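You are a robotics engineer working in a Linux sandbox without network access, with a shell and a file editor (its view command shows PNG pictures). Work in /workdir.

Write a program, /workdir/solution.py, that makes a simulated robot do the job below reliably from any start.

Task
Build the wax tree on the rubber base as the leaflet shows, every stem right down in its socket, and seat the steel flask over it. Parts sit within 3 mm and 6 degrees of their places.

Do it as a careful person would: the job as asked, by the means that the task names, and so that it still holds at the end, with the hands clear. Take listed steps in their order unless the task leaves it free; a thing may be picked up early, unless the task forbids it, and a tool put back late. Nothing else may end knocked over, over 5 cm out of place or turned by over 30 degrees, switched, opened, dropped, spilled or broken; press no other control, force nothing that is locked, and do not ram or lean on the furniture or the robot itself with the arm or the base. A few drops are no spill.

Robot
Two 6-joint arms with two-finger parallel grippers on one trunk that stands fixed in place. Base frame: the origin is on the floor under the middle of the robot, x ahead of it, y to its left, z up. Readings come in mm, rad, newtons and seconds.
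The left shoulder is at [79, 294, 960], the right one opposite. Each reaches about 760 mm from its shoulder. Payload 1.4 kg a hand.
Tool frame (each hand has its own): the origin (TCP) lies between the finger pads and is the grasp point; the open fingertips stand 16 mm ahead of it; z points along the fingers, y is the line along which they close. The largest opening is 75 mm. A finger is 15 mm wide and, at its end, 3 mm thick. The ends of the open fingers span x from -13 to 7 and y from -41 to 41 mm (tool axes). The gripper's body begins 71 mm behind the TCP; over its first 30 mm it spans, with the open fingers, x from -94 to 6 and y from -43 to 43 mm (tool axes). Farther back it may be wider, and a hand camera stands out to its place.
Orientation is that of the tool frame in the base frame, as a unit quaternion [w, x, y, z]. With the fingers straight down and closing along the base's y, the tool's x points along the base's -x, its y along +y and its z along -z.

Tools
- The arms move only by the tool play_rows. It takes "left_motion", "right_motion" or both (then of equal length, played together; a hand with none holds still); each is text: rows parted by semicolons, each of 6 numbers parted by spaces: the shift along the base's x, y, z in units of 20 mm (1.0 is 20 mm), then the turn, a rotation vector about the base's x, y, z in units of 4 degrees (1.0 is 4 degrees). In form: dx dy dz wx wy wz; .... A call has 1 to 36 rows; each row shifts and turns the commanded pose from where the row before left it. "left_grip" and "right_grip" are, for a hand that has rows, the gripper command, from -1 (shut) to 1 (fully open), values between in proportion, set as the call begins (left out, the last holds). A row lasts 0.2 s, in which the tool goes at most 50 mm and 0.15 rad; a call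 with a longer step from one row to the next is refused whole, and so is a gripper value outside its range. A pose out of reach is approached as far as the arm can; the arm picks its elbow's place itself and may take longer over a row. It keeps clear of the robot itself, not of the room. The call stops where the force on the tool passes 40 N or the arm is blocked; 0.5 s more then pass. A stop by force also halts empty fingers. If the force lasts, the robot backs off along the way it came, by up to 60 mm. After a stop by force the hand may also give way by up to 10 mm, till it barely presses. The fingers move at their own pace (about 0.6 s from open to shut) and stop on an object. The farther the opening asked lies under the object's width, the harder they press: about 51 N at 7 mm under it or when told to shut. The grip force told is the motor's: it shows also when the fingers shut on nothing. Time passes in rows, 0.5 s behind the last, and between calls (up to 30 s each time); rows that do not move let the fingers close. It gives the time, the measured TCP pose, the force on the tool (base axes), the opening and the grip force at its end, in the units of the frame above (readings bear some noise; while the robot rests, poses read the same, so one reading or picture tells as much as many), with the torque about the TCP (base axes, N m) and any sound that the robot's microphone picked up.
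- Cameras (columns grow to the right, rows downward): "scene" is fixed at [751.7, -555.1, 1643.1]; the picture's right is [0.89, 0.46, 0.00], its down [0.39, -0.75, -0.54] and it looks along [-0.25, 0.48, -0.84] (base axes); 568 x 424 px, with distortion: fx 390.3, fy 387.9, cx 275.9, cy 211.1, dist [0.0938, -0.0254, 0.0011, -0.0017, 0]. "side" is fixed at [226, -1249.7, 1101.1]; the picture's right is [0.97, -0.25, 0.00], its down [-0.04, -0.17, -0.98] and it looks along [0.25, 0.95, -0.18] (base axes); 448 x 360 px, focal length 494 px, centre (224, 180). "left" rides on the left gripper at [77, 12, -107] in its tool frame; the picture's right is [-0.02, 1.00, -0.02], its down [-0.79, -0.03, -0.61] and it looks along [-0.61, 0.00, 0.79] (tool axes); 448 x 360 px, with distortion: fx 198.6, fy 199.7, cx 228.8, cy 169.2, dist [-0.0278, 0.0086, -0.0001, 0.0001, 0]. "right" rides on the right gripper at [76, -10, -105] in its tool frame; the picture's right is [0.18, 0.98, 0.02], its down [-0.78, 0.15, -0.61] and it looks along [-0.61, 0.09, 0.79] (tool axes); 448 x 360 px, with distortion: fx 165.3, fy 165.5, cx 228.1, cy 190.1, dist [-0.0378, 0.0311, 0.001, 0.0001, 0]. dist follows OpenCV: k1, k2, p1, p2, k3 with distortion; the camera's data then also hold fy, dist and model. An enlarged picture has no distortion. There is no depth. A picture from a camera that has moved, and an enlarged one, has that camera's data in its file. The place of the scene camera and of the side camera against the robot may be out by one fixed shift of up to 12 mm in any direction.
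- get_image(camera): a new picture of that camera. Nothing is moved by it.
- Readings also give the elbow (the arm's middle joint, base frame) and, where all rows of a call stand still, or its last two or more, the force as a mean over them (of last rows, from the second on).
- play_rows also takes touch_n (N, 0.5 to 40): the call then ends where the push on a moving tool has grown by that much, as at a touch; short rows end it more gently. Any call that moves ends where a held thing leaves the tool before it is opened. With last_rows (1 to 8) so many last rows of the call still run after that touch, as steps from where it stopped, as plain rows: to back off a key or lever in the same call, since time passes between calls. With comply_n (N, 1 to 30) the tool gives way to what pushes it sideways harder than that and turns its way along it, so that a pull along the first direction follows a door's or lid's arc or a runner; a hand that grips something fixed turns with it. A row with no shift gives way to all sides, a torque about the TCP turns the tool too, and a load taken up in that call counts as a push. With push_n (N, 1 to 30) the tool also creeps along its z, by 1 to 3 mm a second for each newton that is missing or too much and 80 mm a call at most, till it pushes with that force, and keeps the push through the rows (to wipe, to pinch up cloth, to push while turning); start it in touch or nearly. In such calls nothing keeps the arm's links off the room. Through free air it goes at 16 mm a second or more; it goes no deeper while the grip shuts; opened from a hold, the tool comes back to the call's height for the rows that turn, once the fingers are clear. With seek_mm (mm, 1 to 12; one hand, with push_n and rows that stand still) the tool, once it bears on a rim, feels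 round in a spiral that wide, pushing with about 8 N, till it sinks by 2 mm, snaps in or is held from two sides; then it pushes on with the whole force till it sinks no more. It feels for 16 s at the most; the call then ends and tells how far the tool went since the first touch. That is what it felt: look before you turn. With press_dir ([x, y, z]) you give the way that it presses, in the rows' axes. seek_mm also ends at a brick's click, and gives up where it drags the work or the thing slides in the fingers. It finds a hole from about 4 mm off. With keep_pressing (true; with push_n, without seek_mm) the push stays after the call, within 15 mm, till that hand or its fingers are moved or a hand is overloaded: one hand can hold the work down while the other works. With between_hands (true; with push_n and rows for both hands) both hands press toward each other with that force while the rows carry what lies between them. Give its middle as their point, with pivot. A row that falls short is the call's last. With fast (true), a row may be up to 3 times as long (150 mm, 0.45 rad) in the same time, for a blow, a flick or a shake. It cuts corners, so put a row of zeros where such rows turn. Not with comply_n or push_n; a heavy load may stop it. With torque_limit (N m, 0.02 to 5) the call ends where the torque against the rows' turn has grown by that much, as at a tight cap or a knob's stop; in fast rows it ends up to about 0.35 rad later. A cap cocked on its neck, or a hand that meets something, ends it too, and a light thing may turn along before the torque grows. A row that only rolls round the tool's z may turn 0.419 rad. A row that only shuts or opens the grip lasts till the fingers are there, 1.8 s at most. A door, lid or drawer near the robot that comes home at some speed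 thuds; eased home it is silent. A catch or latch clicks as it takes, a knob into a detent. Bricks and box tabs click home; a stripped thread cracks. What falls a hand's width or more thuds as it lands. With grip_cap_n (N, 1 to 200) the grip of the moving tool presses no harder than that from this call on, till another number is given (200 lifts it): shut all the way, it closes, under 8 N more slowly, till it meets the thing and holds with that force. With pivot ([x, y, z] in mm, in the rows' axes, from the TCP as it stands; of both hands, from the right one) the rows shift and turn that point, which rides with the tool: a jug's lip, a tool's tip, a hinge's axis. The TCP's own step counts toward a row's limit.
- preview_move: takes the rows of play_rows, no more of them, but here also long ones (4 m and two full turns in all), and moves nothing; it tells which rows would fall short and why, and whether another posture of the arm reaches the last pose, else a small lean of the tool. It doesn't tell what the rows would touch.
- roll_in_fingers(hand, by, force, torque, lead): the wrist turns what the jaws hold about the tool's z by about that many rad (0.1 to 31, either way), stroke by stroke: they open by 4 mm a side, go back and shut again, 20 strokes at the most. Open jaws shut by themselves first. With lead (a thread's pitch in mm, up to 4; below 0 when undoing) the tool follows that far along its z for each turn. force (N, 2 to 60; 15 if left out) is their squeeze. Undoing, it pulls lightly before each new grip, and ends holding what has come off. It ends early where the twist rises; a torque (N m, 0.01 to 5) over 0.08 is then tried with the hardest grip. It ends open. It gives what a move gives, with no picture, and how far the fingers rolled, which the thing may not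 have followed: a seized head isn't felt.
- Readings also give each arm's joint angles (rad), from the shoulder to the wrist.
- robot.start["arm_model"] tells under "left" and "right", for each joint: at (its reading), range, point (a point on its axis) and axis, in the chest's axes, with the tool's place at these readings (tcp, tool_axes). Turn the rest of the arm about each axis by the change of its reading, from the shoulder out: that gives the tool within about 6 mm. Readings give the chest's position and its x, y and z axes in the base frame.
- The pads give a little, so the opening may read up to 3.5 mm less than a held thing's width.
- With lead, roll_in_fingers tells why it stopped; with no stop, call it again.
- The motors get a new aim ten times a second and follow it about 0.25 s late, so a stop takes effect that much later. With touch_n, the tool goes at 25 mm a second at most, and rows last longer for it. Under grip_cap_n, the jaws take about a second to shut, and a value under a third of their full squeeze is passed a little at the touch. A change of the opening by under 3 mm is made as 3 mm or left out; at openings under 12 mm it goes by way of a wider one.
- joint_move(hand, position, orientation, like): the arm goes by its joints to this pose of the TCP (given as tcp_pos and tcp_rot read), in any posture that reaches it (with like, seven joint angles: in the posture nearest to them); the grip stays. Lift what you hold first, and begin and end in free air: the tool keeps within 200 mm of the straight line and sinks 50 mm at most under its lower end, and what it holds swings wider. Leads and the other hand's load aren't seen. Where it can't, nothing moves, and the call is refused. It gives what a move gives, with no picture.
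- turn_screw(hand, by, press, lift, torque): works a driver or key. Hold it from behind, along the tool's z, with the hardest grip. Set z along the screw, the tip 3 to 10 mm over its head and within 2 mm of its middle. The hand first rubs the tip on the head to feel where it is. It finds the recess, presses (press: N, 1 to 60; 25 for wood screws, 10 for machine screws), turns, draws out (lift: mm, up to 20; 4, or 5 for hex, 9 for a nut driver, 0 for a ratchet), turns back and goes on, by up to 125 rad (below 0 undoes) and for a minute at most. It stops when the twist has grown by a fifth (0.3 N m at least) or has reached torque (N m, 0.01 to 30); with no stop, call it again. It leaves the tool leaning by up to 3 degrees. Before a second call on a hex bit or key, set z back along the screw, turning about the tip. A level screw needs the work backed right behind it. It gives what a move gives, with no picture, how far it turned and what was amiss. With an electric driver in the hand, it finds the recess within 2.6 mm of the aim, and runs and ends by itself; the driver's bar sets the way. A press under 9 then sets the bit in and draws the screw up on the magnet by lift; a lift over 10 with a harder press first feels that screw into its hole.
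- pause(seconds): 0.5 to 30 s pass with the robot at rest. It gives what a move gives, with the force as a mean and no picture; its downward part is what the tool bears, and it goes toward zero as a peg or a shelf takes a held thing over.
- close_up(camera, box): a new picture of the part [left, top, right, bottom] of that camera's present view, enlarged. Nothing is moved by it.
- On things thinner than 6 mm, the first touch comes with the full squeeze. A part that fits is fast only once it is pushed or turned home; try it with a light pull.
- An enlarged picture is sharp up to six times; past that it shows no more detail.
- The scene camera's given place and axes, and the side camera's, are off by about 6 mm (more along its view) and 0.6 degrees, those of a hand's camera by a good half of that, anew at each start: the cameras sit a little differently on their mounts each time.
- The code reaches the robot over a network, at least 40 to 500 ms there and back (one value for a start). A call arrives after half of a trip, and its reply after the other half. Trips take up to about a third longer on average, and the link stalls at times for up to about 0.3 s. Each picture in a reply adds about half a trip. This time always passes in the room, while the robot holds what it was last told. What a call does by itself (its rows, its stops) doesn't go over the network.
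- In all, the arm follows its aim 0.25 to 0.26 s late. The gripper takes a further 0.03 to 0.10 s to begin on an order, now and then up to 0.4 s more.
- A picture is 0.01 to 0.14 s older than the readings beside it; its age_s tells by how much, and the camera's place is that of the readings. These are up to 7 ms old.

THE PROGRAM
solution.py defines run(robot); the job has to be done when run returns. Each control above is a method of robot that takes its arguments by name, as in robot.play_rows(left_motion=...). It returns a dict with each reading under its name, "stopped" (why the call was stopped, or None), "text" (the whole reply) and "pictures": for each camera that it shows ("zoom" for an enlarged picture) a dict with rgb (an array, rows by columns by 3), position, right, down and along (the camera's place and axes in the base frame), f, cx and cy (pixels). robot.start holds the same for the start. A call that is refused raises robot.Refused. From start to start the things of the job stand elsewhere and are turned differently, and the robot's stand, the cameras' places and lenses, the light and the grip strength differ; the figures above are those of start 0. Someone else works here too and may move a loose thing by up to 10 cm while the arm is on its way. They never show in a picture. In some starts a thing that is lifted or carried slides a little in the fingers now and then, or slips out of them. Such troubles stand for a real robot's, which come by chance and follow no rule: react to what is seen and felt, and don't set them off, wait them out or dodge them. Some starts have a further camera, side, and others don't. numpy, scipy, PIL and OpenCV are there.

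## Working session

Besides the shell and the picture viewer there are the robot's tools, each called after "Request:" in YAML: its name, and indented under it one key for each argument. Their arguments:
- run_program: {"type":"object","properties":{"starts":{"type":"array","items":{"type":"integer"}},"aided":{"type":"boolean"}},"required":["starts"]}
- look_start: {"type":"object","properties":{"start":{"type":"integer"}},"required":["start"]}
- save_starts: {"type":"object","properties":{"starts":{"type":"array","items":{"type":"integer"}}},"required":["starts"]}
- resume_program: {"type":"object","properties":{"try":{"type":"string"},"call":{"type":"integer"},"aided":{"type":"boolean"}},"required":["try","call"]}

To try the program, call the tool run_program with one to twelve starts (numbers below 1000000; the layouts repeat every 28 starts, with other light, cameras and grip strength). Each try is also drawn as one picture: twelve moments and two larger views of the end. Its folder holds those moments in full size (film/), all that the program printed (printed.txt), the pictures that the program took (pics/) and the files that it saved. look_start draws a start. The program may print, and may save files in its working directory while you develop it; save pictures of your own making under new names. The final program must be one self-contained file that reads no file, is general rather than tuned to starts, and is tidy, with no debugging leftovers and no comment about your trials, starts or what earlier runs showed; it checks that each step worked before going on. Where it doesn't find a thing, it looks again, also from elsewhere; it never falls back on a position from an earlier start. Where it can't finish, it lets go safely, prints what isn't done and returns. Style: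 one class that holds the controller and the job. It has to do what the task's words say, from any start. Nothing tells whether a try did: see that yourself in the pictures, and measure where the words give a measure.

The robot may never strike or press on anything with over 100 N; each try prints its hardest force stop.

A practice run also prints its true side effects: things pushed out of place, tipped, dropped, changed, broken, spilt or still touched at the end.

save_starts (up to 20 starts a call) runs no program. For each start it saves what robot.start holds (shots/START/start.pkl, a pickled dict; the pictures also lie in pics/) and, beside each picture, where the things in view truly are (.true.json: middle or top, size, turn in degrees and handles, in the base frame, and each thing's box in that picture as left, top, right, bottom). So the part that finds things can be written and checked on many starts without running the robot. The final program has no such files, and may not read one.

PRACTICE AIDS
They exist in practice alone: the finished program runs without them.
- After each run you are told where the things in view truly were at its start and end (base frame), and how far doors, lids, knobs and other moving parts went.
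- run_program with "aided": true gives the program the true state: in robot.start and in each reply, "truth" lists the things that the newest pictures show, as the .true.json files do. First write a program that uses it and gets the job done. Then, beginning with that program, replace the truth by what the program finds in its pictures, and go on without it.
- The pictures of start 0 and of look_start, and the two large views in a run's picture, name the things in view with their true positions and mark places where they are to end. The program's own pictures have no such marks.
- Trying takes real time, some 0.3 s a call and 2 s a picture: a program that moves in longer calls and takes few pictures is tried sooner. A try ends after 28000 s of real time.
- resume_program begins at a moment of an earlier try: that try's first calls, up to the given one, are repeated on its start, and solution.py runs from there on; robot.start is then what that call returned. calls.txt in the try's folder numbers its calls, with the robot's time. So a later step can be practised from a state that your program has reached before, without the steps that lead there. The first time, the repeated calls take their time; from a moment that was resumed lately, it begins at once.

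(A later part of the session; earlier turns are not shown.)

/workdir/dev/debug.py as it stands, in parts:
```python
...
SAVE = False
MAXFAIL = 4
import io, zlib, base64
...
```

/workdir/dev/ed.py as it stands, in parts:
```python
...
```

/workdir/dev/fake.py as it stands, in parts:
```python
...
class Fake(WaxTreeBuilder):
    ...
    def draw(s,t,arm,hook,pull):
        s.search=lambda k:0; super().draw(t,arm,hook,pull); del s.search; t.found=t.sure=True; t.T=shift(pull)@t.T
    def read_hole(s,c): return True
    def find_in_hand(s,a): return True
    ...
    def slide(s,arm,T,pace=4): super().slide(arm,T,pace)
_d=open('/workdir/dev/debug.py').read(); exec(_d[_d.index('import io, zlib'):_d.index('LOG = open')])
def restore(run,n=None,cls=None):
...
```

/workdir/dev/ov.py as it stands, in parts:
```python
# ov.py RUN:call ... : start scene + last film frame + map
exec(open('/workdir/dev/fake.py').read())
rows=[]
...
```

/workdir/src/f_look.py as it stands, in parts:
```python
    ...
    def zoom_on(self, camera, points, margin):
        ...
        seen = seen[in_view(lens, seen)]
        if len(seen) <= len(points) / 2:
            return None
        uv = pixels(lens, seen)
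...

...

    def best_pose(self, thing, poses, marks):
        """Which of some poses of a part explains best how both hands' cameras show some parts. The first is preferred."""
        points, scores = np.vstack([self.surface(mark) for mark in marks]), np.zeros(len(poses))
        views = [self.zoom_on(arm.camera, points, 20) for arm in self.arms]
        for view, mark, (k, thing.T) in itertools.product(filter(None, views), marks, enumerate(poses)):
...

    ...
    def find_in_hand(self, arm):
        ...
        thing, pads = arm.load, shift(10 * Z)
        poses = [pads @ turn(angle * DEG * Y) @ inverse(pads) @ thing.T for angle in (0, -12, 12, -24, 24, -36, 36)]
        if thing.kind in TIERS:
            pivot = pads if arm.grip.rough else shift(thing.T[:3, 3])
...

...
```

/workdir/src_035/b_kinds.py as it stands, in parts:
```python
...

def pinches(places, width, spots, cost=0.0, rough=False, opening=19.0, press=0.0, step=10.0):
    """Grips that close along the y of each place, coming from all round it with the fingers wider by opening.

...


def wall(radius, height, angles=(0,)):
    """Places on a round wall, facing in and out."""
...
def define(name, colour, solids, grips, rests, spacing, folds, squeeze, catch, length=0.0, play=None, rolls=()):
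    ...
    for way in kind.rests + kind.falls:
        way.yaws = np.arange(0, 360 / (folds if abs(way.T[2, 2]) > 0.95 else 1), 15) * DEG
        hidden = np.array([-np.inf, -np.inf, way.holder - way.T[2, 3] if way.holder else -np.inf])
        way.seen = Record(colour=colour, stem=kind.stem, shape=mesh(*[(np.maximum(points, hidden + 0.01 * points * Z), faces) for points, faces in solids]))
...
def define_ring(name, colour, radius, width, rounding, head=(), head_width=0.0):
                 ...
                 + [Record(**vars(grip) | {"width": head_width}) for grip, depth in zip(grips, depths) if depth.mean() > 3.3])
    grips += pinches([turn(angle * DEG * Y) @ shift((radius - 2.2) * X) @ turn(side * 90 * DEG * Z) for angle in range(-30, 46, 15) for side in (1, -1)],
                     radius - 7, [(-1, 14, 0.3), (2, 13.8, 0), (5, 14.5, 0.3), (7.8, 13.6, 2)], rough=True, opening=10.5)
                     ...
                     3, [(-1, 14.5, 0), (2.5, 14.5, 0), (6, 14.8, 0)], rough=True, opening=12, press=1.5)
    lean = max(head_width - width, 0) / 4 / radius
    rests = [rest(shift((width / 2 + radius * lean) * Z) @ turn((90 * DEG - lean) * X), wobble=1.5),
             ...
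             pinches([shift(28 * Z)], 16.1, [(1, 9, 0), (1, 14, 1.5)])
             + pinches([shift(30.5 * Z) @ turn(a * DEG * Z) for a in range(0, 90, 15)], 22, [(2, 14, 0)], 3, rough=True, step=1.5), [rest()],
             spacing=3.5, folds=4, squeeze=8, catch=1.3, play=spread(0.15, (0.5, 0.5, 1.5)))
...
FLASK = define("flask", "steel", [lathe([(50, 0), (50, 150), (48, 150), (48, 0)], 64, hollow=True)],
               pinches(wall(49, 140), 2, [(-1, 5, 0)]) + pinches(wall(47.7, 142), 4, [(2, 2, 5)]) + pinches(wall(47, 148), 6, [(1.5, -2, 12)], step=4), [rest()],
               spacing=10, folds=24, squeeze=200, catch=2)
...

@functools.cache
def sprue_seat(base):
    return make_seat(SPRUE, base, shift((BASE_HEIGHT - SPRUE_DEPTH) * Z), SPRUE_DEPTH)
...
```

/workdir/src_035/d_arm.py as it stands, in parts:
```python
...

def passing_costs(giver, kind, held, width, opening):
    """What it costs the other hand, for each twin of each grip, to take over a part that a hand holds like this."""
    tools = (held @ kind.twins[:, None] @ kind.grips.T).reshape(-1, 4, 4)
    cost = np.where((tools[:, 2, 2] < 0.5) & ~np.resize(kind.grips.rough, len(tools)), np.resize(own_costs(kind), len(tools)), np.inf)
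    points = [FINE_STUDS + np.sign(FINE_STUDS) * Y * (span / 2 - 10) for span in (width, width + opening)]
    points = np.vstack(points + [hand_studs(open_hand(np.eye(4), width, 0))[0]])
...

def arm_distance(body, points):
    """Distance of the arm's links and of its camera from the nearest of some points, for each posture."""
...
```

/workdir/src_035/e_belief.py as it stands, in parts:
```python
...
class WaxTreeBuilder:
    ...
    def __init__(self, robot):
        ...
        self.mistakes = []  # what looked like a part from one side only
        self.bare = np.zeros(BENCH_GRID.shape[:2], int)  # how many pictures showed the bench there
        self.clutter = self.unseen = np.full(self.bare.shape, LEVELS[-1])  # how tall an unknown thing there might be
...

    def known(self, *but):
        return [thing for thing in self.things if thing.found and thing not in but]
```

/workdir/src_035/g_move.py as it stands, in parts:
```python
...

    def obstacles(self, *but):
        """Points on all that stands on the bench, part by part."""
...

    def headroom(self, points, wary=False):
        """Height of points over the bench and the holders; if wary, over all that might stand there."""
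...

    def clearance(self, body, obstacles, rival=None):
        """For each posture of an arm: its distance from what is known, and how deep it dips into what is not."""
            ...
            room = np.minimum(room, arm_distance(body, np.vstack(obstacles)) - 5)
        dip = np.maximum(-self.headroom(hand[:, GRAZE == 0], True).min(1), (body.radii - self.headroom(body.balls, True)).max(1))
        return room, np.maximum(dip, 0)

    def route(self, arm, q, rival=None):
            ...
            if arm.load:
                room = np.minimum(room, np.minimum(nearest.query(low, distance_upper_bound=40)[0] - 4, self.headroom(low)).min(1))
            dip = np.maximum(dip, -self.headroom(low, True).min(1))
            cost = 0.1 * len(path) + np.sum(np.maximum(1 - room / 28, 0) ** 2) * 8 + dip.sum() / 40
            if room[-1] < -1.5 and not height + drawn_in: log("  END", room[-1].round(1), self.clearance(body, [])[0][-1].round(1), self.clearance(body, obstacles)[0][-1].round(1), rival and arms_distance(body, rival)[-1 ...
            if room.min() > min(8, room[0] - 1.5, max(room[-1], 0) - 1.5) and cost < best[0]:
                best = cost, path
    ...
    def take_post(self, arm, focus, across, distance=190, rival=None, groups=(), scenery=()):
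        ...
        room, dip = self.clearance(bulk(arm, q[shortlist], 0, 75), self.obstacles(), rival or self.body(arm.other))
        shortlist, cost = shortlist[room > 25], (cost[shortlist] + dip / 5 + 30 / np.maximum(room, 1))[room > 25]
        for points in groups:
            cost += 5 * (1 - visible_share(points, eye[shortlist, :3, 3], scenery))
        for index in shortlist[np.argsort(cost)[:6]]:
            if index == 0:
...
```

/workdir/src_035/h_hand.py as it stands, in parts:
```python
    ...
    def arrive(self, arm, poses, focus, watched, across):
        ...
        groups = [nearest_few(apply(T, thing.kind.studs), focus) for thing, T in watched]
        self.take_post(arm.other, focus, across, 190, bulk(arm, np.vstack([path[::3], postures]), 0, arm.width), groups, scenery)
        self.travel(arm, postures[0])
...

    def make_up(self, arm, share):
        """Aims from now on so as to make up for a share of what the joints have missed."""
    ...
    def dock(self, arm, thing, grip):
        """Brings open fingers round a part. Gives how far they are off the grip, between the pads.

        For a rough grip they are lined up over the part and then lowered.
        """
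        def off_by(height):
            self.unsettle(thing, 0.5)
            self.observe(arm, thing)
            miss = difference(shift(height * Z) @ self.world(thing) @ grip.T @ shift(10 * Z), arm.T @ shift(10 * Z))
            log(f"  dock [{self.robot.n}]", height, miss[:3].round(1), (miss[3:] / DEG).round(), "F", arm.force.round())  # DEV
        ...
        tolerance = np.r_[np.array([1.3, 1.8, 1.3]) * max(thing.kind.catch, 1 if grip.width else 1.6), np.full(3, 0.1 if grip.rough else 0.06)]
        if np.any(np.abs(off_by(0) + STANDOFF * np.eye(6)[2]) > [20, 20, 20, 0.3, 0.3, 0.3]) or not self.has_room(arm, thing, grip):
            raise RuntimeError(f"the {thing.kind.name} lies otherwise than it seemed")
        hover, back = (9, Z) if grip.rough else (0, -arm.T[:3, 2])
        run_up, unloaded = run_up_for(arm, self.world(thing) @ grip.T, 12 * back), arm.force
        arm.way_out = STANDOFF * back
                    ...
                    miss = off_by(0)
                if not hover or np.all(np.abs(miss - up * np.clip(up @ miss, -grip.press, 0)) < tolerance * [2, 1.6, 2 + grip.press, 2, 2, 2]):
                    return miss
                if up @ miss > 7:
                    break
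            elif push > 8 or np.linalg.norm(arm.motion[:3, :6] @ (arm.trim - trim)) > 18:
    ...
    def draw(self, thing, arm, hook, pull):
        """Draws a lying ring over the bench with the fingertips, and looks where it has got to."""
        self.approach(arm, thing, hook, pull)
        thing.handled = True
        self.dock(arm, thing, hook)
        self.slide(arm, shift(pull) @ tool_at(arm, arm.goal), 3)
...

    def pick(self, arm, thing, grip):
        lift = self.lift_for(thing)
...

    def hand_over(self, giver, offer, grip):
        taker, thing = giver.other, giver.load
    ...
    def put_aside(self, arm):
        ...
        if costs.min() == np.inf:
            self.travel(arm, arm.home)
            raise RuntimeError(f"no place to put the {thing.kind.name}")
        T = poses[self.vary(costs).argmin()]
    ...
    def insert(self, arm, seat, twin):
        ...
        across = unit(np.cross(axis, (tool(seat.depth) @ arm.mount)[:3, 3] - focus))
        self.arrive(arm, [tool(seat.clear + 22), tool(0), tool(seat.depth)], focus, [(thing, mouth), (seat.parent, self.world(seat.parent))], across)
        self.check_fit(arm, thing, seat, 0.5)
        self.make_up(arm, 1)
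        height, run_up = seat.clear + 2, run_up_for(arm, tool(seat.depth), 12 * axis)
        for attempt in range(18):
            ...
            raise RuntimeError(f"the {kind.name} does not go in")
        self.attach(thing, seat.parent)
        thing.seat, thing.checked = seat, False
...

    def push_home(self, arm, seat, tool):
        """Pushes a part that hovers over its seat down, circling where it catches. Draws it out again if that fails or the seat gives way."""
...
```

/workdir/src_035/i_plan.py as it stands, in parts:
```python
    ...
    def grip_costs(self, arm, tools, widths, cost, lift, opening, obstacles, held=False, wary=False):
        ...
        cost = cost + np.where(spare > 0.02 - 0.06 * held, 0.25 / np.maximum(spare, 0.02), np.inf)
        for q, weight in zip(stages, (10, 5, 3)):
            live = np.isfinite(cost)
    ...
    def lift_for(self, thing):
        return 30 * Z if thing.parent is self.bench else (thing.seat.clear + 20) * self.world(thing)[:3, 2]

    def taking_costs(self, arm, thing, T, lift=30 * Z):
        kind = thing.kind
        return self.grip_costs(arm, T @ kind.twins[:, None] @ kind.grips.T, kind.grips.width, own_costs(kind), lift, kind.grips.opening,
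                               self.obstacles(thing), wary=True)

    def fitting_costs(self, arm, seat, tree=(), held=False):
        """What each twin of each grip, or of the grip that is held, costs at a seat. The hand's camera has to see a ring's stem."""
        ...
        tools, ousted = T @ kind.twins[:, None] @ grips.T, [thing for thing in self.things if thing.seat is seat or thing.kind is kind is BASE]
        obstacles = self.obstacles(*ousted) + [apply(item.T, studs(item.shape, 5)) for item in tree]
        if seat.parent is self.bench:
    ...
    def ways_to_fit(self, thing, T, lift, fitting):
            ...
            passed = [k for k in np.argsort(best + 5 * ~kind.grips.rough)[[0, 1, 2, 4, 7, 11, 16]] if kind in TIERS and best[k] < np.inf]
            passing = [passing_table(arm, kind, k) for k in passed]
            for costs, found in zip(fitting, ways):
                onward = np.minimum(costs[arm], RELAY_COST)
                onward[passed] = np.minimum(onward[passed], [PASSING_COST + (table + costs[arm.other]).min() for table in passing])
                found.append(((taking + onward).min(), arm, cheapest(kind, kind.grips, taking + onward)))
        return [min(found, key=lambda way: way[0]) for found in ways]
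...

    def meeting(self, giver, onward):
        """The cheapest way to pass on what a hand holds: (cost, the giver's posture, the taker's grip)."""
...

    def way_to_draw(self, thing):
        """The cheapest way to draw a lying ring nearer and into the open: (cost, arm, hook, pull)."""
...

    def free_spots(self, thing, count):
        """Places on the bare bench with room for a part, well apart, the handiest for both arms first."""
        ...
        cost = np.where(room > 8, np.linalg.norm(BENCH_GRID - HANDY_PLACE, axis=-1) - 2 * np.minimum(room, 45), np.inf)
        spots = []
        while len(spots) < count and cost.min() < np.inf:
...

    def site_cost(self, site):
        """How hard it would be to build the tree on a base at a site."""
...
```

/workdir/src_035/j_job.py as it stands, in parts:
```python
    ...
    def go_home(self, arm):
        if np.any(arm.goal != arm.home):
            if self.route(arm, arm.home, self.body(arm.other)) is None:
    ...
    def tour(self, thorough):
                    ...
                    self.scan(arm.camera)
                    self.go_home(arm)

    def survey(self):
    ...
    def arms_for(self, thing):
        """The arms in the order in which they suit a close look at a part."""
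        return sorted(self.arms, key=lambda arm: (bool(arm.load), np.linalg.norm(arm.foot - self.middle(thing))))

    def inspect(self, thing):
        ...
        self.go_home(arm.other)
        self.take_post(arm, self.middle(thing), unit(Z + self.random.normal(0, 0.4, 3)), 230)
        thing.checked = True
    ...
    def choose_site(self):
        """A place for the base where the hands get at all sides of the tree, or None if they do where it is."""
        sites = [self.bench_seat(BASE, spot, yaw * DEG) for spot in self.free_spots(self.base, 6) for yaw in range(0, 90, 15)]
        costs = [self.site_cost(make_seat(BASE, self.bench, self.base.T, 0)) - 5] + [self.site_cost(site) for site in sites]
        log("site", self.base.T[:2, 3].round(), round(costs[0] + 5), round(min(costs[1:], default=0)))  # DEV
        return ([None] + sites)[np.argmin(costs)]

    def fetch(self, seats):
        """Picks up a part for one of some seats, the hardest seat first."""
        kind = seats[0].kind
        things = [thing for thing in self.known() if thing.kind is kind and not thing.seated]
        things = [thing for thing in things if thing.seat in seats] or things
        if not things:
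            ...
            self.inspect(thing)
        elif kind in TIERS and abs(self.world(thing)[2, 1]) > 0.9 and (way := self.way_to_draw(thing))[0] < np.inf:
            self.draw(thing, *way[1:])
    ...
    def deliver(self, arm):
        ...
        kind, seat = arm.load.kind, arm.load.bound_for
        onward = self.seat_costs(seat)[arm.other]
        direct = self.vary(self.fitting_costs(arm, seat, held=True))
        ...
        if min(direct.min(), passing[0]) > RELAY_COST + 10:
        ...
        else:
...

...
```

View /workdir/v/a.png

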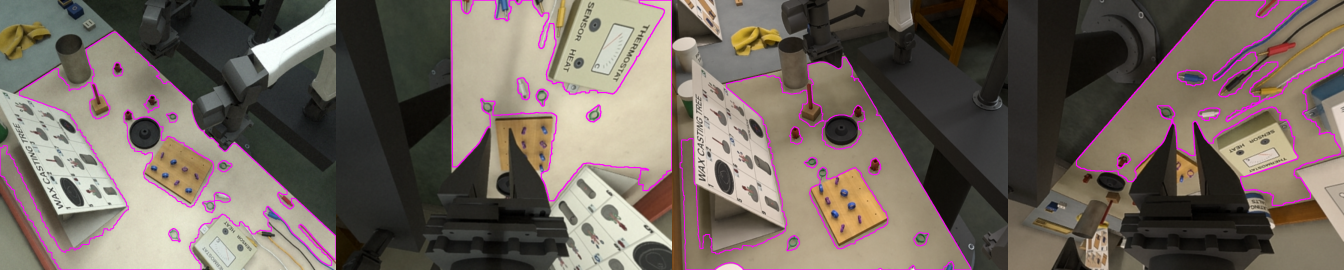

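```bash
cd /workdir && export OMP_NUM_THREADS=1; python3 - <<'E'
exec(open('/workdir/dev/ed.py').read())
# ---- grips
cut('b','def pinches','def wall','''def pinches(places, width, spots, cost=0.0, rough=False, opening=19.0, hover=0.0, press=0.0, angles=range(0, 360, 10)):
    """Grips that close along the y of each place, coming from some angles round it with the fingers wider by opening.

    spots lists where on the pads (x, z) the place may lie, and at what cost. A rough grip is good for fetching a thing
    but not for fitting it. The fingers are lined up by hover over the grip, then lowered and pressed on the bench by press.
    """
    return [Record(T=place @ turn(angle * DEG * Y) @ shift([-x, 0, -z]), width=width, opening=opening, cost=cost + extra, rough=rough, hover=hover, press=press)
            for place in places for angle in angles for x, z, extra in spots]


''')
sub('b','''        way.yaws = np.arange(0, 360 / (folds if abs(way.T[2, 2]) > 0.95 else 1), 15) * DEG
''','''        half = 180 / (folds if abs(way.T[2, 2]) > 0.95 else 1)
        way.yaws = (np.arange(half, 3 * half, 15) % (2 * half) - half) * DEG
''')
cut('b','    grips += pinches([turn(angle * DEG * Y) @ shift((radius','    lean = max','''    top = max(points[:, 2].max() for points, _ in solids)
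    for (angle, outer), side in itertools.product([(angle, radius) for angle in range(-30, 46, 15)] + [(-90, top)], (90, -90)):
        place = turn(angle * DEG * Y) @ shift((outer + 7) / 2 * X) @ turn(side * DEG * Z)
        grips += pinches([place], outer - 7, [(-1, 14, 0.3), (2, 13.8, 0), (5, 14.5, 0.3), (7.8, 13.6, 2)], 1 + outer - radius, True, 10.5, hover=9)
        for slant, up in itertools.product((18, 35, 45), (1, -1)):
            grips += pinches([place @ shift(1.5 * up * X) @ turn(up * slant * np.sign(side) * DEG * Z)], outer - 7, [(2, 13.5, 0), (5, 13.5, 0)],
                             slant / 4, True, 9, hover=9, press=1.5, angles=-up * np.r_[25:56:6, 125:156:6])
    stem = shift((4.5 - length) * Z)
    grips += pinches([stem @ turn(angle * DEG * Y) @ turn(90 * DEG * Z) for angle in (-12, 0, 12)], 3, [(-1, 14.5, 0), (2.5, 14.5, 0), (6, 14.8, 0)],
                     0, True, 12, hover=9, press=1.5)
    grips += pinches([stem @ turn(angle * DEG * Z) for angle in range(0, 180, 20)], 3, [(1.5, 11, 0)], 1, True, 12, angles=range(0, 360, 15))
''')
sub('b','3, rough=True, step=1.5)','3, True, hover=9, angles=np.arange(0, 360, 1.5))')
sub('b','[(1.5, -2, 12)], step=4)','[(1.5, -2, 0)], rough=True, angles=range(0, 360, 4))')
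# ---- arm
cut('d','@functools.cache\ndef hooks','def passing_costs','''def fingertips(place, yaw, pitch, roll):
    """The pose of a hand whose shut fingertips are at a place."""
    return shift(place) @ turn(yaw * DEG * Z) @ turn(pitch * DEG * Y) @ turn(roll * DEG * X) @ turn(90 * DEG * Y) @ shift([-2.5, 0, -16])


def touches(tools, costs, hover, press):
    return table([Record(T=T, width=0.0, opening=0.0, cost=cost, rough=True, hover=hover, press=press) for T, cost in zip(tools, costs)])


@functools.cache
def hooks(kind):
    """Ways to lay shut fingertips on a lying ring so as to draw it over the bench; best on its far wall, where they can't tip it up."""
    ways = list(itertools.product(range(0, 360, 10), ((13.5, 0), (10.5, 3), (0, 20), (-8, 22)), ((28, 85), (35, 85), (35, 60), (45, 30)), (1, -1)))
    tools = np.array([turn(yaw * DEG * Z) @ fingertips([far, 0, 10], 0, pitch, side * roll) for yaw, (far, _), (pitch, roll), side in ways])
    for _ in range(5):
        tools[:, 2, 3] -= hand_distance(open_hand(tools, 0, 0), apply(turn(90 * DEG * X), studs(kind.shape, 1.5))).min(1)
    return touches(turn(-90 * DEG * X) @ tools, [way[1][1] for way in ways], hover=9, press=3)


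# Ways to set shut fingertips before one side of a ring that stands in the rack, so as to swivel it on its stem.
PRODS = touches([fingertips([x, -9, 0], *angles) for x in (-10, 10) for angles in itertools.product((60, 90, 120), (25, 40, 55, 75), range(-90, 91, 45))],
                itertools.repeat(0), hover=0, press=0)


''')
sub('d','''    cost = np.where((tools[:, 2, 2] < 0.5) & ~np.resize(kind.grips.rough, len(tools)), np.resize(own_costs(kind), len(tools)), np.inf)
''','''    cost = np.resize(np.where(kind.grips.hover > 0, np.inf, own_costs(kind)), len(tools))
    cost += np.interp(tools[:, 2, 2], (-0.85, -0.5, 0.5), (4, 0, 0), np.inf, np.inf)  # the wrists can't turn the hands to face each other
''')
# ---- move
sub('g','''        dip = np.maximum(-self.headroom(hand[:, GRAZE == 0], True).min(1), (body.radii - self.headroom(body.balls, True)).max(1))
        return room, np.maximum(dip, 0)
''','''        return room, np.maximum(self.dip(hand[:, GRAZE == 0]), self.dip(body.balls, body.radii))
''')
cut('g','    def headroom','    def clearance','''    def headroom(self, points):
        """Height of points over the bench and the holders."""
        tops = self.clutter[cells(points)]
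        return points[..., 2] - self.bench.T[2, 3] - np.where(tops < LEVELS[2], tops, RACK_HEIGHT)

    def dip(self, points, radii=0):
        """How deep each set of points reaches into room where something might stand. Few things are tall, so it counts less high up."""
        height = points[..., 2] - self.bench.T[2, 3]
        return ((self.clutter[cells(points)] + radii - height) * np.minimum(np.exp(1 - height / 90), 1)).max(-1, initial=0)

''')
sub('g','''nearest.query(low, distance_upper_bound=40)[0] - 4, self''','''nearest.query(low, distance_upper_bound=60)[0] - (18 if self.is_laden(arm) else 4), self''')
sub('g','dip = np.maximum(dip, -self.headroom(low, True).min(1))','dip = np.maximum(dip, self.dip(low))')
sub('g','dip.sum() / 40','dip.sum() / 15')
sub('g','cost[shortlist] + dip / 5','cost[shortlist] + dip / 1.5')
sub('g','max(room[-1], 0) - 1.5)','max(room[-1], -14 * self.is_laden(arm)) - 1.5)')
sub('g','''    def obstacles(self''','''    def is_laden(self, arm):
        """Whether an arm carries something that makes it sag and has to stay upright."""
        return bool(arm.load) and arm.load.kind in (BASE, FLASK)

    def obstacles(self''')
sub('g','''            cost += 5 * (1 - visible_share(points, eye[shortlist, :3, 3], scenery))
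''','''            framed = in_view(arm.camera.lens, apply(inverse(eye[shortlist]), points), 0.05).mean(1)
            cost += 5 * (2 - framed - visible_share(points, eye[shortlist, :3, 3], scenery))
''')
# ---- look
sub('f','''        if len(seen) <= len(points) / 2:
''','''        if len(seen) <= len(points) / 4:
''')
sub('f','''    def best_pose(self, thing, poses, marks):
        """Which of some poses of a part explains best how both hands' cameras show some parts. The first is preferred."""
        points, scores = np.vstack([self.surface(mark) for mark in marks]), np.zeros(len(poses))
''','''    def best_pose(self, thing, poses, marks):
        """Which of some poses of a part explains best how both hands' cameras show some parts. Those like the first are preferred."""
        points, scores = np.vstack([self.surface(mark) for mark in marks]), np.array([gap(T, poses[0])[1] for T in poses]) * (0.1 - 0.15 * len(marks))
''')
sub('f','''        poses = [pads @ turn(angle * DEG * Y) @ inverse(pads) @ thing.T for angle in (0, -12, 12, -24, 24, -36, 36)]
''','''        axes = [Y] + arm.grip.rough * [X, Z, unit(X + Z), unit(X - Z)]
        poses = [thing.T] + [pads @ turn(angle * DEG * axis) @ inverse(pads) @ thing.T for axis in axes for angle in (-12, 12, -24, 24, -36, 36)]
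''')
# ---- hand
cut('h','''        self.take_post(arm.other, focus, across, 190''','    def make_up','''        distance = max([190] + [3.2 * thing.kind.shape.radius for thing, _ in watched])
        self.take_post(arm.other, focus, across, distance, bulk(arm, np.vstack([path[::3], postures]), 0, arm.width), groups, scenery)
        self.travel(arm, postures[0])

    def observe(self, arm, thing, marks=(), strict=False):
        """Looks at a part with both hands' cameras, and at the parts that mark its seat.

        One of those has to show, and so has the part, unless it goes out of sight on its way
        into the seat. If strict, it has to show to the working hand unless something hides it.
        """
        before, sightings, proof = self.belief(), [], 0
        for camera in (arm.camera, arm.other.camera):
            thing.proof = 0
            sightings.append(self.look(camera, [*marks, thing]))
            proof += thing.proof
        seen = np.any(sightings, axis=0)
        if strict and not sightings[0][-1] and self.shown(arm.camera, thing) > 0.7:
            seen[-1] = False
        entering = marks and arm.load and self.misfit(thing, thing.bound_for).height < thing.bound_for.depth
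        hidden = entering and not seen[-1] and all(self.shown(watcher.camera, thing) < 0.5 for watcher in self.arms)
        lacking = [thing] * (proof < 0 or not (seen[-1] or hidden)) + list(marks[-1:]) * (not seen[:-1].any())
        if lacking:
            self.return_to(before)
            self.doubted += lacking
            raise RuntimeError(f"the {lacking[0].kind.name} is not where it was")

''')
sub('h','''        """Brings open fingers round a part. Gives how far they are off the grip, between the pads.

        For a rough grip they are lined up over the part and then lowered.
        """
        def off_by(height):
            self.unsettle(thing, 0.5)
            self.observe(arm, thing)
''','''        """Brings open fingers round a part. Gives how far they are off the grip, between the pads."""
        def off_by(height, strict=False):
            self.unsettle(thing, 0.5)
            self.observe(arm, thing, strict=strict)
''')
sub('h','''        if np.any(np.abs(off_by(0) + STANDOFF * np.eye(6)[2]) > [20, 20, 20, 0.3, 0.3, 0.3]) or not self.has_room(arm, thing, grip):
''','''        self.snags.append(self.world(arm.camera)[:3, 3])
        if np.any(np.abs(off_by(0, self.failures < 4) + STANDOFF * np.eye(6)[2]) > [20, 20, 20, 0.35, 0.35, 0.35]) or not self.has_room(arm, thing, grip):
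''')
sub('h','''        hover, back = (9, Z) if grip.rough else (0, -arm.T[:3, 2])
''','''        hover, back = grip.hover, Z if grip.hover else -arm.T[:3, 2]
''')
sub('h','''2, 2, 2]):
                    return miss
''','''2, 2, 2]):
                    self.snags.pop()
                    return miss
''')
sub('e','''        self.bare = np''','''        self.snags = []  # where a hand's camera was when the hand failed to get at a part
        self.bare = np''')
sub('h','''"""Draws a lying ring over the bench with the fingertips, and looks where it has got to."""''','''"""Moves a ring with the fingertips, and looks where it has got to."""''')
sub('h','''        thing.handled = True
        self.dock''','''        thing.handled |= not thing.rest.holder
        self.dock''')
cut('h','    def pick','    def hand_over','''    def is_stuck(self, arm):
        """Whether the rack has come up with a ring: then the hand feels its weight, and the stem does not show."""
        if self.robot.pause(seconds=1)[f"{arm.name}_ft_force"][2] > -1.8:
            return False
        stem = apply(self.world(arm.load), arm.load.kind.tip + np.outer((1, 4, 7), Z))
        self.take_post(arm.other, stem[0], [X, Y], 170, None, 2 * [stem], self.scenery_round(stem[0]) + self.arm_scenery(arm, arm.q, 2.5))
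        arm.load.proof = 0
        self.look(arm.other.camera, [arm.load])
        log("STUCK?", arm.load.proof)  # DEV
        return arm.load.proof < 1

    def pick(self, arm, thing, grip):
        lift, in_rack = self.lift_for(thing), self.is_in_rack(thing)
        self.approach(arm, thing, grip, lift)
        self.grasp(arm, thing, grip)
        start, arm.way_out = tool_at(arm, arm.goal), lift
        self.back_out(arm)
        if in_rack and self.is_stuck(arm):
            self.slide(arm, start, 2)
            self.lose(thing)
            self.release(arm)
            raise RuntimeError(f"the {thing.kind.name} stuck in the rack")
        if self.is_laden(arm):
            self.make_up(arm, 0.8)
            self.follow(arm, 3 * [arm.goal])
        self.observe(arm, thing)
        self.make_up(arm, 0.8)
        log("  in hand", (difference(grip.T, inverse(thing.T)) * [1, 1, 1, 57, 57, 57]).round(1))  # DEV

''')
sub('h','''            self.travel(arm, arm.home)
''','''            self.go_home(arm)
''')
sub('h','''        self.arrive(arm, [tool(seat.clear + 22), tool(0), tool(seat.depth)], focus, [(thing, mouth), (seat.parent, self.world(seat.parent))], across)
''','''        watched = [(thing, tool(height) @ thing.T) for height in {seat.depth, seat.clear}] + [(seat.parent, self.world(seat.parent))]
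        self.arrive(arm, [tool(seat.clear + 22), tool(0), tool(seat.depth)], focus, watched, across)
''')
cut('h','''        height, run_up = seat.clear + 2''','''        self.attach(thing, seat.parent)''','''        if not self.line_up(arm, seat, tool):
            self.base.checked = False
            raise RuntimeError(f"the {kind.name} does not go in")
''')
sub('h','''    def push_home''','''    def line_up(self, arm, seat, tool):
        """Comes to a seat's mouth again and again till the part is right over it, then pushes it home. Tells whether it went in."""
        thing, axis = arm.load, self.world(seat)[:3, 2]
        height, run_up, held_off = seat.clear + 2, run_up_for(arm, tool(seat.depth), 12 * axis), 0
        for attempt in range(18):
            arm.way_out = (seat.clear + 22 - height) * axis
            self.come_again(arm, tool(height), run_up)
            miss = self.check_fit(arm, thing, seat, 0.2)
            held_off = (held_off + 1) * (miss.height > height + 4)
            if held_off > 2:
                break
            if height > seat.depth + 2 and miss.aside < 4:
                height = max(height - 28, seat.depth + 2)
            elif miss.aside < thing.kind.catch * (0.8 + 0.03 * attempt) and miss.lean < 3 * DEG and not held_off:
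                if self.push_home(arm, seat, tool):
                    return True
                continue
            self.make_up(arm, 0.6)
        return False

    def push_home''')
sub('e','''    def known(self''','''    def is_in_rack(self, thing):
        return thing.parent is self.bench and thing.rest.holder == RACK_HEIGHT

    def known(self''')
# ---- plan
sub('i','''        for q, weight in zip(stages''','''        for snag in self.snags[-6:] * wary:
            cost = cost + 8 * np.exp(-np.sum(((tools @ shift(-STANDOFF * Z) @ arm.mount)[..., :3, 3] - snag) ** 2, axis=-1) / 50 ** 2)
        for q, weight in zip(stages''')
sub('i','''        return 30 * Z if thing.parent is self.bench else''','''        return (45 if thing.kind is FLASK else 30) * Z if thing.parent is self.bench else''')
sub('i','''        kind = thing.kind
        return self.grip_costs(arm, T @ kind.twins[:, None] @ kind.grips.T, kind.grips.width, own_costs(kind), lift, kind.grips.opening,
                               self.obstacles(thing), wary=True)
''','''        kind, grips = thing.kind, thing.kind.grips
        costs = np.where(grips.rough & (self.is_in_rack(thing) or thing.parent in self.things), np.inf, own_costs(kind))
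        return self.grip_costs(arm, T @ kind.twins[:, None] @ grips.T, grips.width, costs, lift, grips.opening, self.obstacles(thing), wary=True)
''')
sub('i','''            passing = [passing_table(arm, kind, k) for k in passed]
''','')
sub('i','''                onward = np.minimum(costs[arm], RELAY_COST)
                onward[passed] = np.minimum(onward[passed], [PASSING_COST + (table + costs[arm.other]).min() for table in passing])
''','''                onward = np.minimum(onward_costs(arm, kind, costs, passed), RELAY_COST)
''')
sub('d','''def arm_distance''','''def onward_costs(arm, kind, fitting, passed):
    """What it costs to seat a part from each grip of a hand, given both hands' fitting costs. Some grips may pass it on."""
    onward = fitting[arm].copy()
    onward[passed] = np.minimum(onward[passed], [PASSING_COST + (passing_table(arm, kind, k) + fitting[arm.other]).min() for k in passed])
    return onward


def arm_distance''')
cut('i','    def meeting','    def way_to_draw','''    def meeting(self, giver, costs):
        """The cheapest way to pass on what a hand holds, given what each grip costs the other: (cost, the giver's posture, that grip)."""
        taker, kind = giver.other, giver.load.kind
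        offers = np.tile(np.eye(4), (50000, 1, 1))
        offers[:, :3, :3] = Rotation.random(len(offers), self.random).as_matrix()
        offers[:, :3, 3] = self.random.uniform([280, -150, 80], [540, 150, 320], (len(offers), 3)) + self.bench.T[:3, 3]
        giving = joints(giver, np.array([offers, offers @ shift(-STANDOFF * Z)]))
        live = leeway(giver, giving).min(0) > 0.25
        offers, giving, obstacles, best = offers[live], giving[:, live], self.obstacles(), (np.inf, None, None)
        ease = 0.08 * np.abs(giving[0] - giver.goal).sum(1) + 2 * np.exp(-self.room_for()[cells(offers[:, :3, 3])] / 30)  # best over the bare bench
        for _ in range(40):
            cost, grip = PASSING_COST + costs.min(), cheapest(kind, kind.grips, costs)
            if cost + 2 >= best[0]:
                break
            costs.flat[costs.argmin()] = np.inf
            taking = joints(taker, np.array([offers @ giver.load.T @ grip.T @ shift(-back * Z) for back in (0, STANDOFF)]))
            spare = np.minimum(leeway(taker, taking), leeway(giver, giving)).min(0)
            effort = cost + ease + 0.3 / np.maximum(spare, 0.01)
            for n in np.argsort(effort)[:min(25, np.sum((spare > 0.1) & (effort + 0.5 < best[0])))]:
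                bodies = bulk(giver, giving[:, n], 0, giver.width), bulk(taker, taking[:, n], 0, 30)
                rooms, dips = np.hstack([self.clearance(body, obstacles) for body in bodies])
                least = min(rooms.min() - 15, arms_distance(*bodies).min())
                total = effort[n] + 15 / np.clip(least, 1e-3, 30) + dips.max() / 5
                if least > 3 and total < best[0]:
                    best = total, giving[0, n], grip
                    self.note = round(cost, 1), round(least), offers[n, :3, 3].round()  # DEV
        return best

    def way_to_pass(self, giver, fitting):
        """The cheapest meeting from which a ring gets to its seat: in the other hand or, if need be, by being passed back."""
        kind = giver.load.kind
        costs = self.vary(passing_costs(giver, kind, giver.load.T, giver.width, min(giver.grip.opening, OPEN_TO_LEAVE)))
        way = self.meeting(giver, costs + fitting[giver.other])
        if way[0] > RELAY_COST - 8:
            passed = self.random.permutation(np.flatnonzero(np.isfinite(costs).any(0)))[:40]
            way = self.meeting(giver, costs + onward_costs(giver.other, kind, fitting, passed))
        return way

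    def room_for(self, *things):
        """For each cell of the bench, how far it is from all but some parts and the bare top."""
        free = (self.bare > 1).astype(np.uint8)
        for points in self.obstacles(*things):
            free[cells(points)] = 0
        return CELL * cv2.distanceTransform(free, cv2.DIST_L2, 5)

    def way_to_swivel(self, thing):
        """The cheapest way to swivel a ring that stands in the rack: (cost, arm, prod, push)."""
        T, ways = self.world(thing), []
        for arm in self.arms:
            costs = self.vary(self.grip_costs(arm, T @ thing.kind.twins[:, None] @ PRODS.T, 0, 0, 0 * Z, 0, self.obstacles(thing), wary=True))
            prod = cheapest(thing.kind, PRODS, costs)
            ways.append((costs.min(), arm, prod, -13 * np.sign(prod.T[1, 3]) * T[:3, 1]))
        return min(ways, key=lambda way: way[0])

''')
cut('i','    def free_spots','        spots = []','''    def free_spots(self, thing, count, movable=()):
        """Places on the bare bench with room for a part, well apart, the handiest for both arms first."""
        room = self.room_for(thing, *movable) - min(thing.kind.shape.radius, 57)
        cost = np.where(room > 8, np.linalg.norm(BENCH_GRID - HANDY_PLACE, axis=-1) - 2 * np.minimum(room, 45), np.inf)
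''')
cut('i','    def site_cost',None,'''    def small_parts(self, site=None):
        """The hubs and rings that lie loose on the bench, or only those that lie on a site for the base."""
        return [thing for thing in self.known() if thing.parent is self.bench and thing.kind in (HUB, *TIERS) and not thing.rest.holder
                and (not site or np.linalg.norm((self.surface(thing) - self.world(site)[:3, 3])[:, :2], axis=1).min() < 64)]

    def site_cost(self, site):
        """How hard it would be to clear a site, to build the tree there and to watch that with either hand."""
        base, blockers = Record(parent=self.bench, T=site.T), self.small_parts(site)
        sprue = sprue_seat(base)
        hub = hub_seat(sprue, 0)
        tree = [prop(seat.kind.shape, self.world(seat)) for seat in (site, sprue, hub)]
        costs = [min(40, *[(self.fitting_costs(arm, seat, tree[:parts], [self.base, *blockers]) + own_costs(seat.kind)).min() for arm in self.arms])
                 for seat, parts in [(flask_seat(base), 1), (hub, 2)] + [(seat, 3) for seat in ring_seats(hub, TIERS[0])]]
        distance = max(np.linalg.norm((site.T[:3, 3] - arm.foot)[:2]) for arm in self.arms)
        return sum(costs) + sum(4 if thing.kind is HUB else 10 for thing in blockers) + max(distance - 500, 0) / 12
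''')
sub('i','def fitting_costs(self, arm, seat, tree=(), held=False):','def fitting_costs(self, arm, seat, tree=(), gone=(), held=False):')
sub('i','self.obstacles(*ousted) +','self.obstacles(*ousted, *gone) +')
# ---- job
sub('j','if np.any(arm.goal != arm.home):','if np.any(arm.goal != arm.home) and not self.is_laden(arm):')
sub('j','''        return sorted(self.arms, key''','''        return sorted(itertools.filterfalse(self.is_laden, self.arms), key''')
sub('j','unit(Z + self.random.normal(0, 0.4, 3)), 230)','unit(Z + self.random.normal(0, 0.4, 3)), 230 + 130 * (self.failures % 2))')
sub('j','''self.free_spots(self.base, 6) for yaw''','''spots for yaw''')
sub('j','''        sites = [self.bench_seat''','''        spots = np.unique(self.free_spots(self.base, 4) + self.free_spots(self.base, 4, self.small_parts()), axis=0)
        sites = [self.bench_seat''')
sub('j','round(min(costs[1:], default=0)))','round(min(costs[1:], default=0)), sites and sites[np.argmin(costs[1:])].T[:2, 3])')
sub('j','''    def fetch(self, seats):
        """Picks up a part for one of some seats, the hardest seat first."""
        kind = seats[0].kind
        things = [thing for thing in self.known() if thing.kind is kind and not thing.seated]
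''','''    def move_base(self, site):
        """Picks up the base, or first a part that lies where the base is to go."""
        for thing in self.small_parts(site):
            spots = [spot for spot in self.free_spots(thing, 30) if np.linalg.norm(spot - site.T[:3, 3]) > 115][:4]
            if spots:
                return self.fetch([self.bench_seat(thing.kind, spot, yaw) for spot in spots for yaw in thing.kind.rests[0].yaws[::3]], [thing])
        self.fetch([site])

    def fetch(self, seats, things=None):
        """Picks up a part for one of some seats, the hardest seat first."""
        kind = seats[0].kind
        things = things or [thing for thing in self.known() if thing.kind is kind and not thing.seated]
''')
sub('j','''        elif kind in TIERS and abs(''','''        elif self.is_in_rack(thing) and (way := self.way_to_swivel(thing))[0] < np.inf:
            self.draw(thing, *way[1:])
        elif kind in TIERS and abs(''')
cut('j','''        onward = self.seat_costs(seat)[arm.other]''','''        log("  direct"''','''        fitting, direct = self.seat_costs(seat), self.vary(self.fitting_costs(arm, seat, held=True))
        passing = self.way_to_pass(arm, fitting) if kind in TIERS and direct.min() > PASSING_COST + min(fitting[arm.other].min(), 20) + 4 else (np.inf,)
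''')
sub('j','''(carrier.load is self.base or carrier''','''(carrier.load.bound_for.parent is self.bench or carrier''')
sub('j','''        else:
            self.fetch([site])''','''        else:
            self.move_base(site)''')
sub('j','''            if thing.found and thing.parent is self.bench:
                self.lose(thing)
''','''            if thing.found and thing.parent is self.bench:
                self.lose(thing)
                for neighbour in filter(self.is_in_rack, self.known() * self.is_in_rack(thing)):
                    self.unsettle(neighbour, 5)
''')
sub('/workdir/dev/fake.py','''    def read_hole''','''    def is_stuck(s,a): return False
    def read_hole''')
sub('/workdir/dev/fake.py',"t.T=shift(pull)@t.T","t.T=t.T@turn(.8*Z) if t.rest.holder else shift(pull)@t.T")
sub('/workdir/dev/debug.py',"MAXFAIL = 4","MAXFAIL = 7")
E
cat > /tmp/g.py <<'E'
exec(open('/workdir/dev/fake.py').read())
b=restore('035_start74'); b.clutter=b.clutter*0; a=b.arms[1]; t=b.things[6]; k=t.kind; print(k.name,len(k.grips.T),np.isfinite(own_costs(k)).sum())
for o in b.things: o.found=o is t
for D in range(600,750,15):
    cs=[]
    for yaw in range(0,360,20):
        T=b.bench.T@shift(np.r_[a.foot[:2]+D*np.array([np.cos(.1),np.sin(.1)]),0])@turn(yaw*DEG*Z)@t.kind.rests[0].T
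        c=b.taking_costs(a,t,T); g=cheapest(k,k.grips,c); W=T@g.T; out=unit((apply(W,14*Z)-T[:3,3])*[1,1,0]); sl=np.arcsin(-W[2,1]*np.sign(out@W[:3,1]))/DEG
        cs.append(f'{c.min():.0f}{"s" if g.width==3 else "w" if g.width<5 else "h"}{sl:.0f}' if c.min()<1e9 else '-')
    print(D,*cs)
E
time python3 /tmp/g.py
```

```text
signet ring 4729 632
600 6w4 5w-3 4s0 4s0 4s0 4s0 4s0 4s0 5s1 6w-3 6w3 4s1 4s0 4s0 4s0 4s0 4s0 5s1
615 6w4 5w-3 4s1 4s0 4s0 4s0 4s0 4s0 5w-3 6w4 6w4 5s1 4s0 4s0 4s0 4s0 4s1 6w3
630 6w4 6w4 5s1 4s0 4s0 4s0 4s0 4s0 5w-3 7w4 6w4 6w4 4s1 4s0 4s0 4s0 5s1 6w4
645 7w4 7h-6 5w-3 4s0 4s0 4s0 4s0 4s1 6w-3 7h-6 6w4 6w-3 5s1 5s1 4s0 5s1 6w-3 6w4
660 7w4 9h-6 6w4 5s1 4s0 4s0 4s0 5s1 9h-6 9h-6 7w4 7w4 6w-3 6w-3 7w-0 6w-3 6w-3 6w4
675 9h-6 9h-6 - 5s1 4s0 4s0 4s0 11w4 10h-6 9h-6 10h-6 7w4 8w-3 - - 8w-3 7w4 7w4
690 10h-6 10h-6 - - 5s1 4s0 5s1 - - 10h-6 15h-6 - - - - - - -
705 - - - - - - - - - - - - - - - - - -
720 - - - - - - - - - - - - - - - - - -
735 - - - - - - - - - - - - - - - - - -
real	0m4.189s
user	0m3.946s
sys	0m0.227s
```

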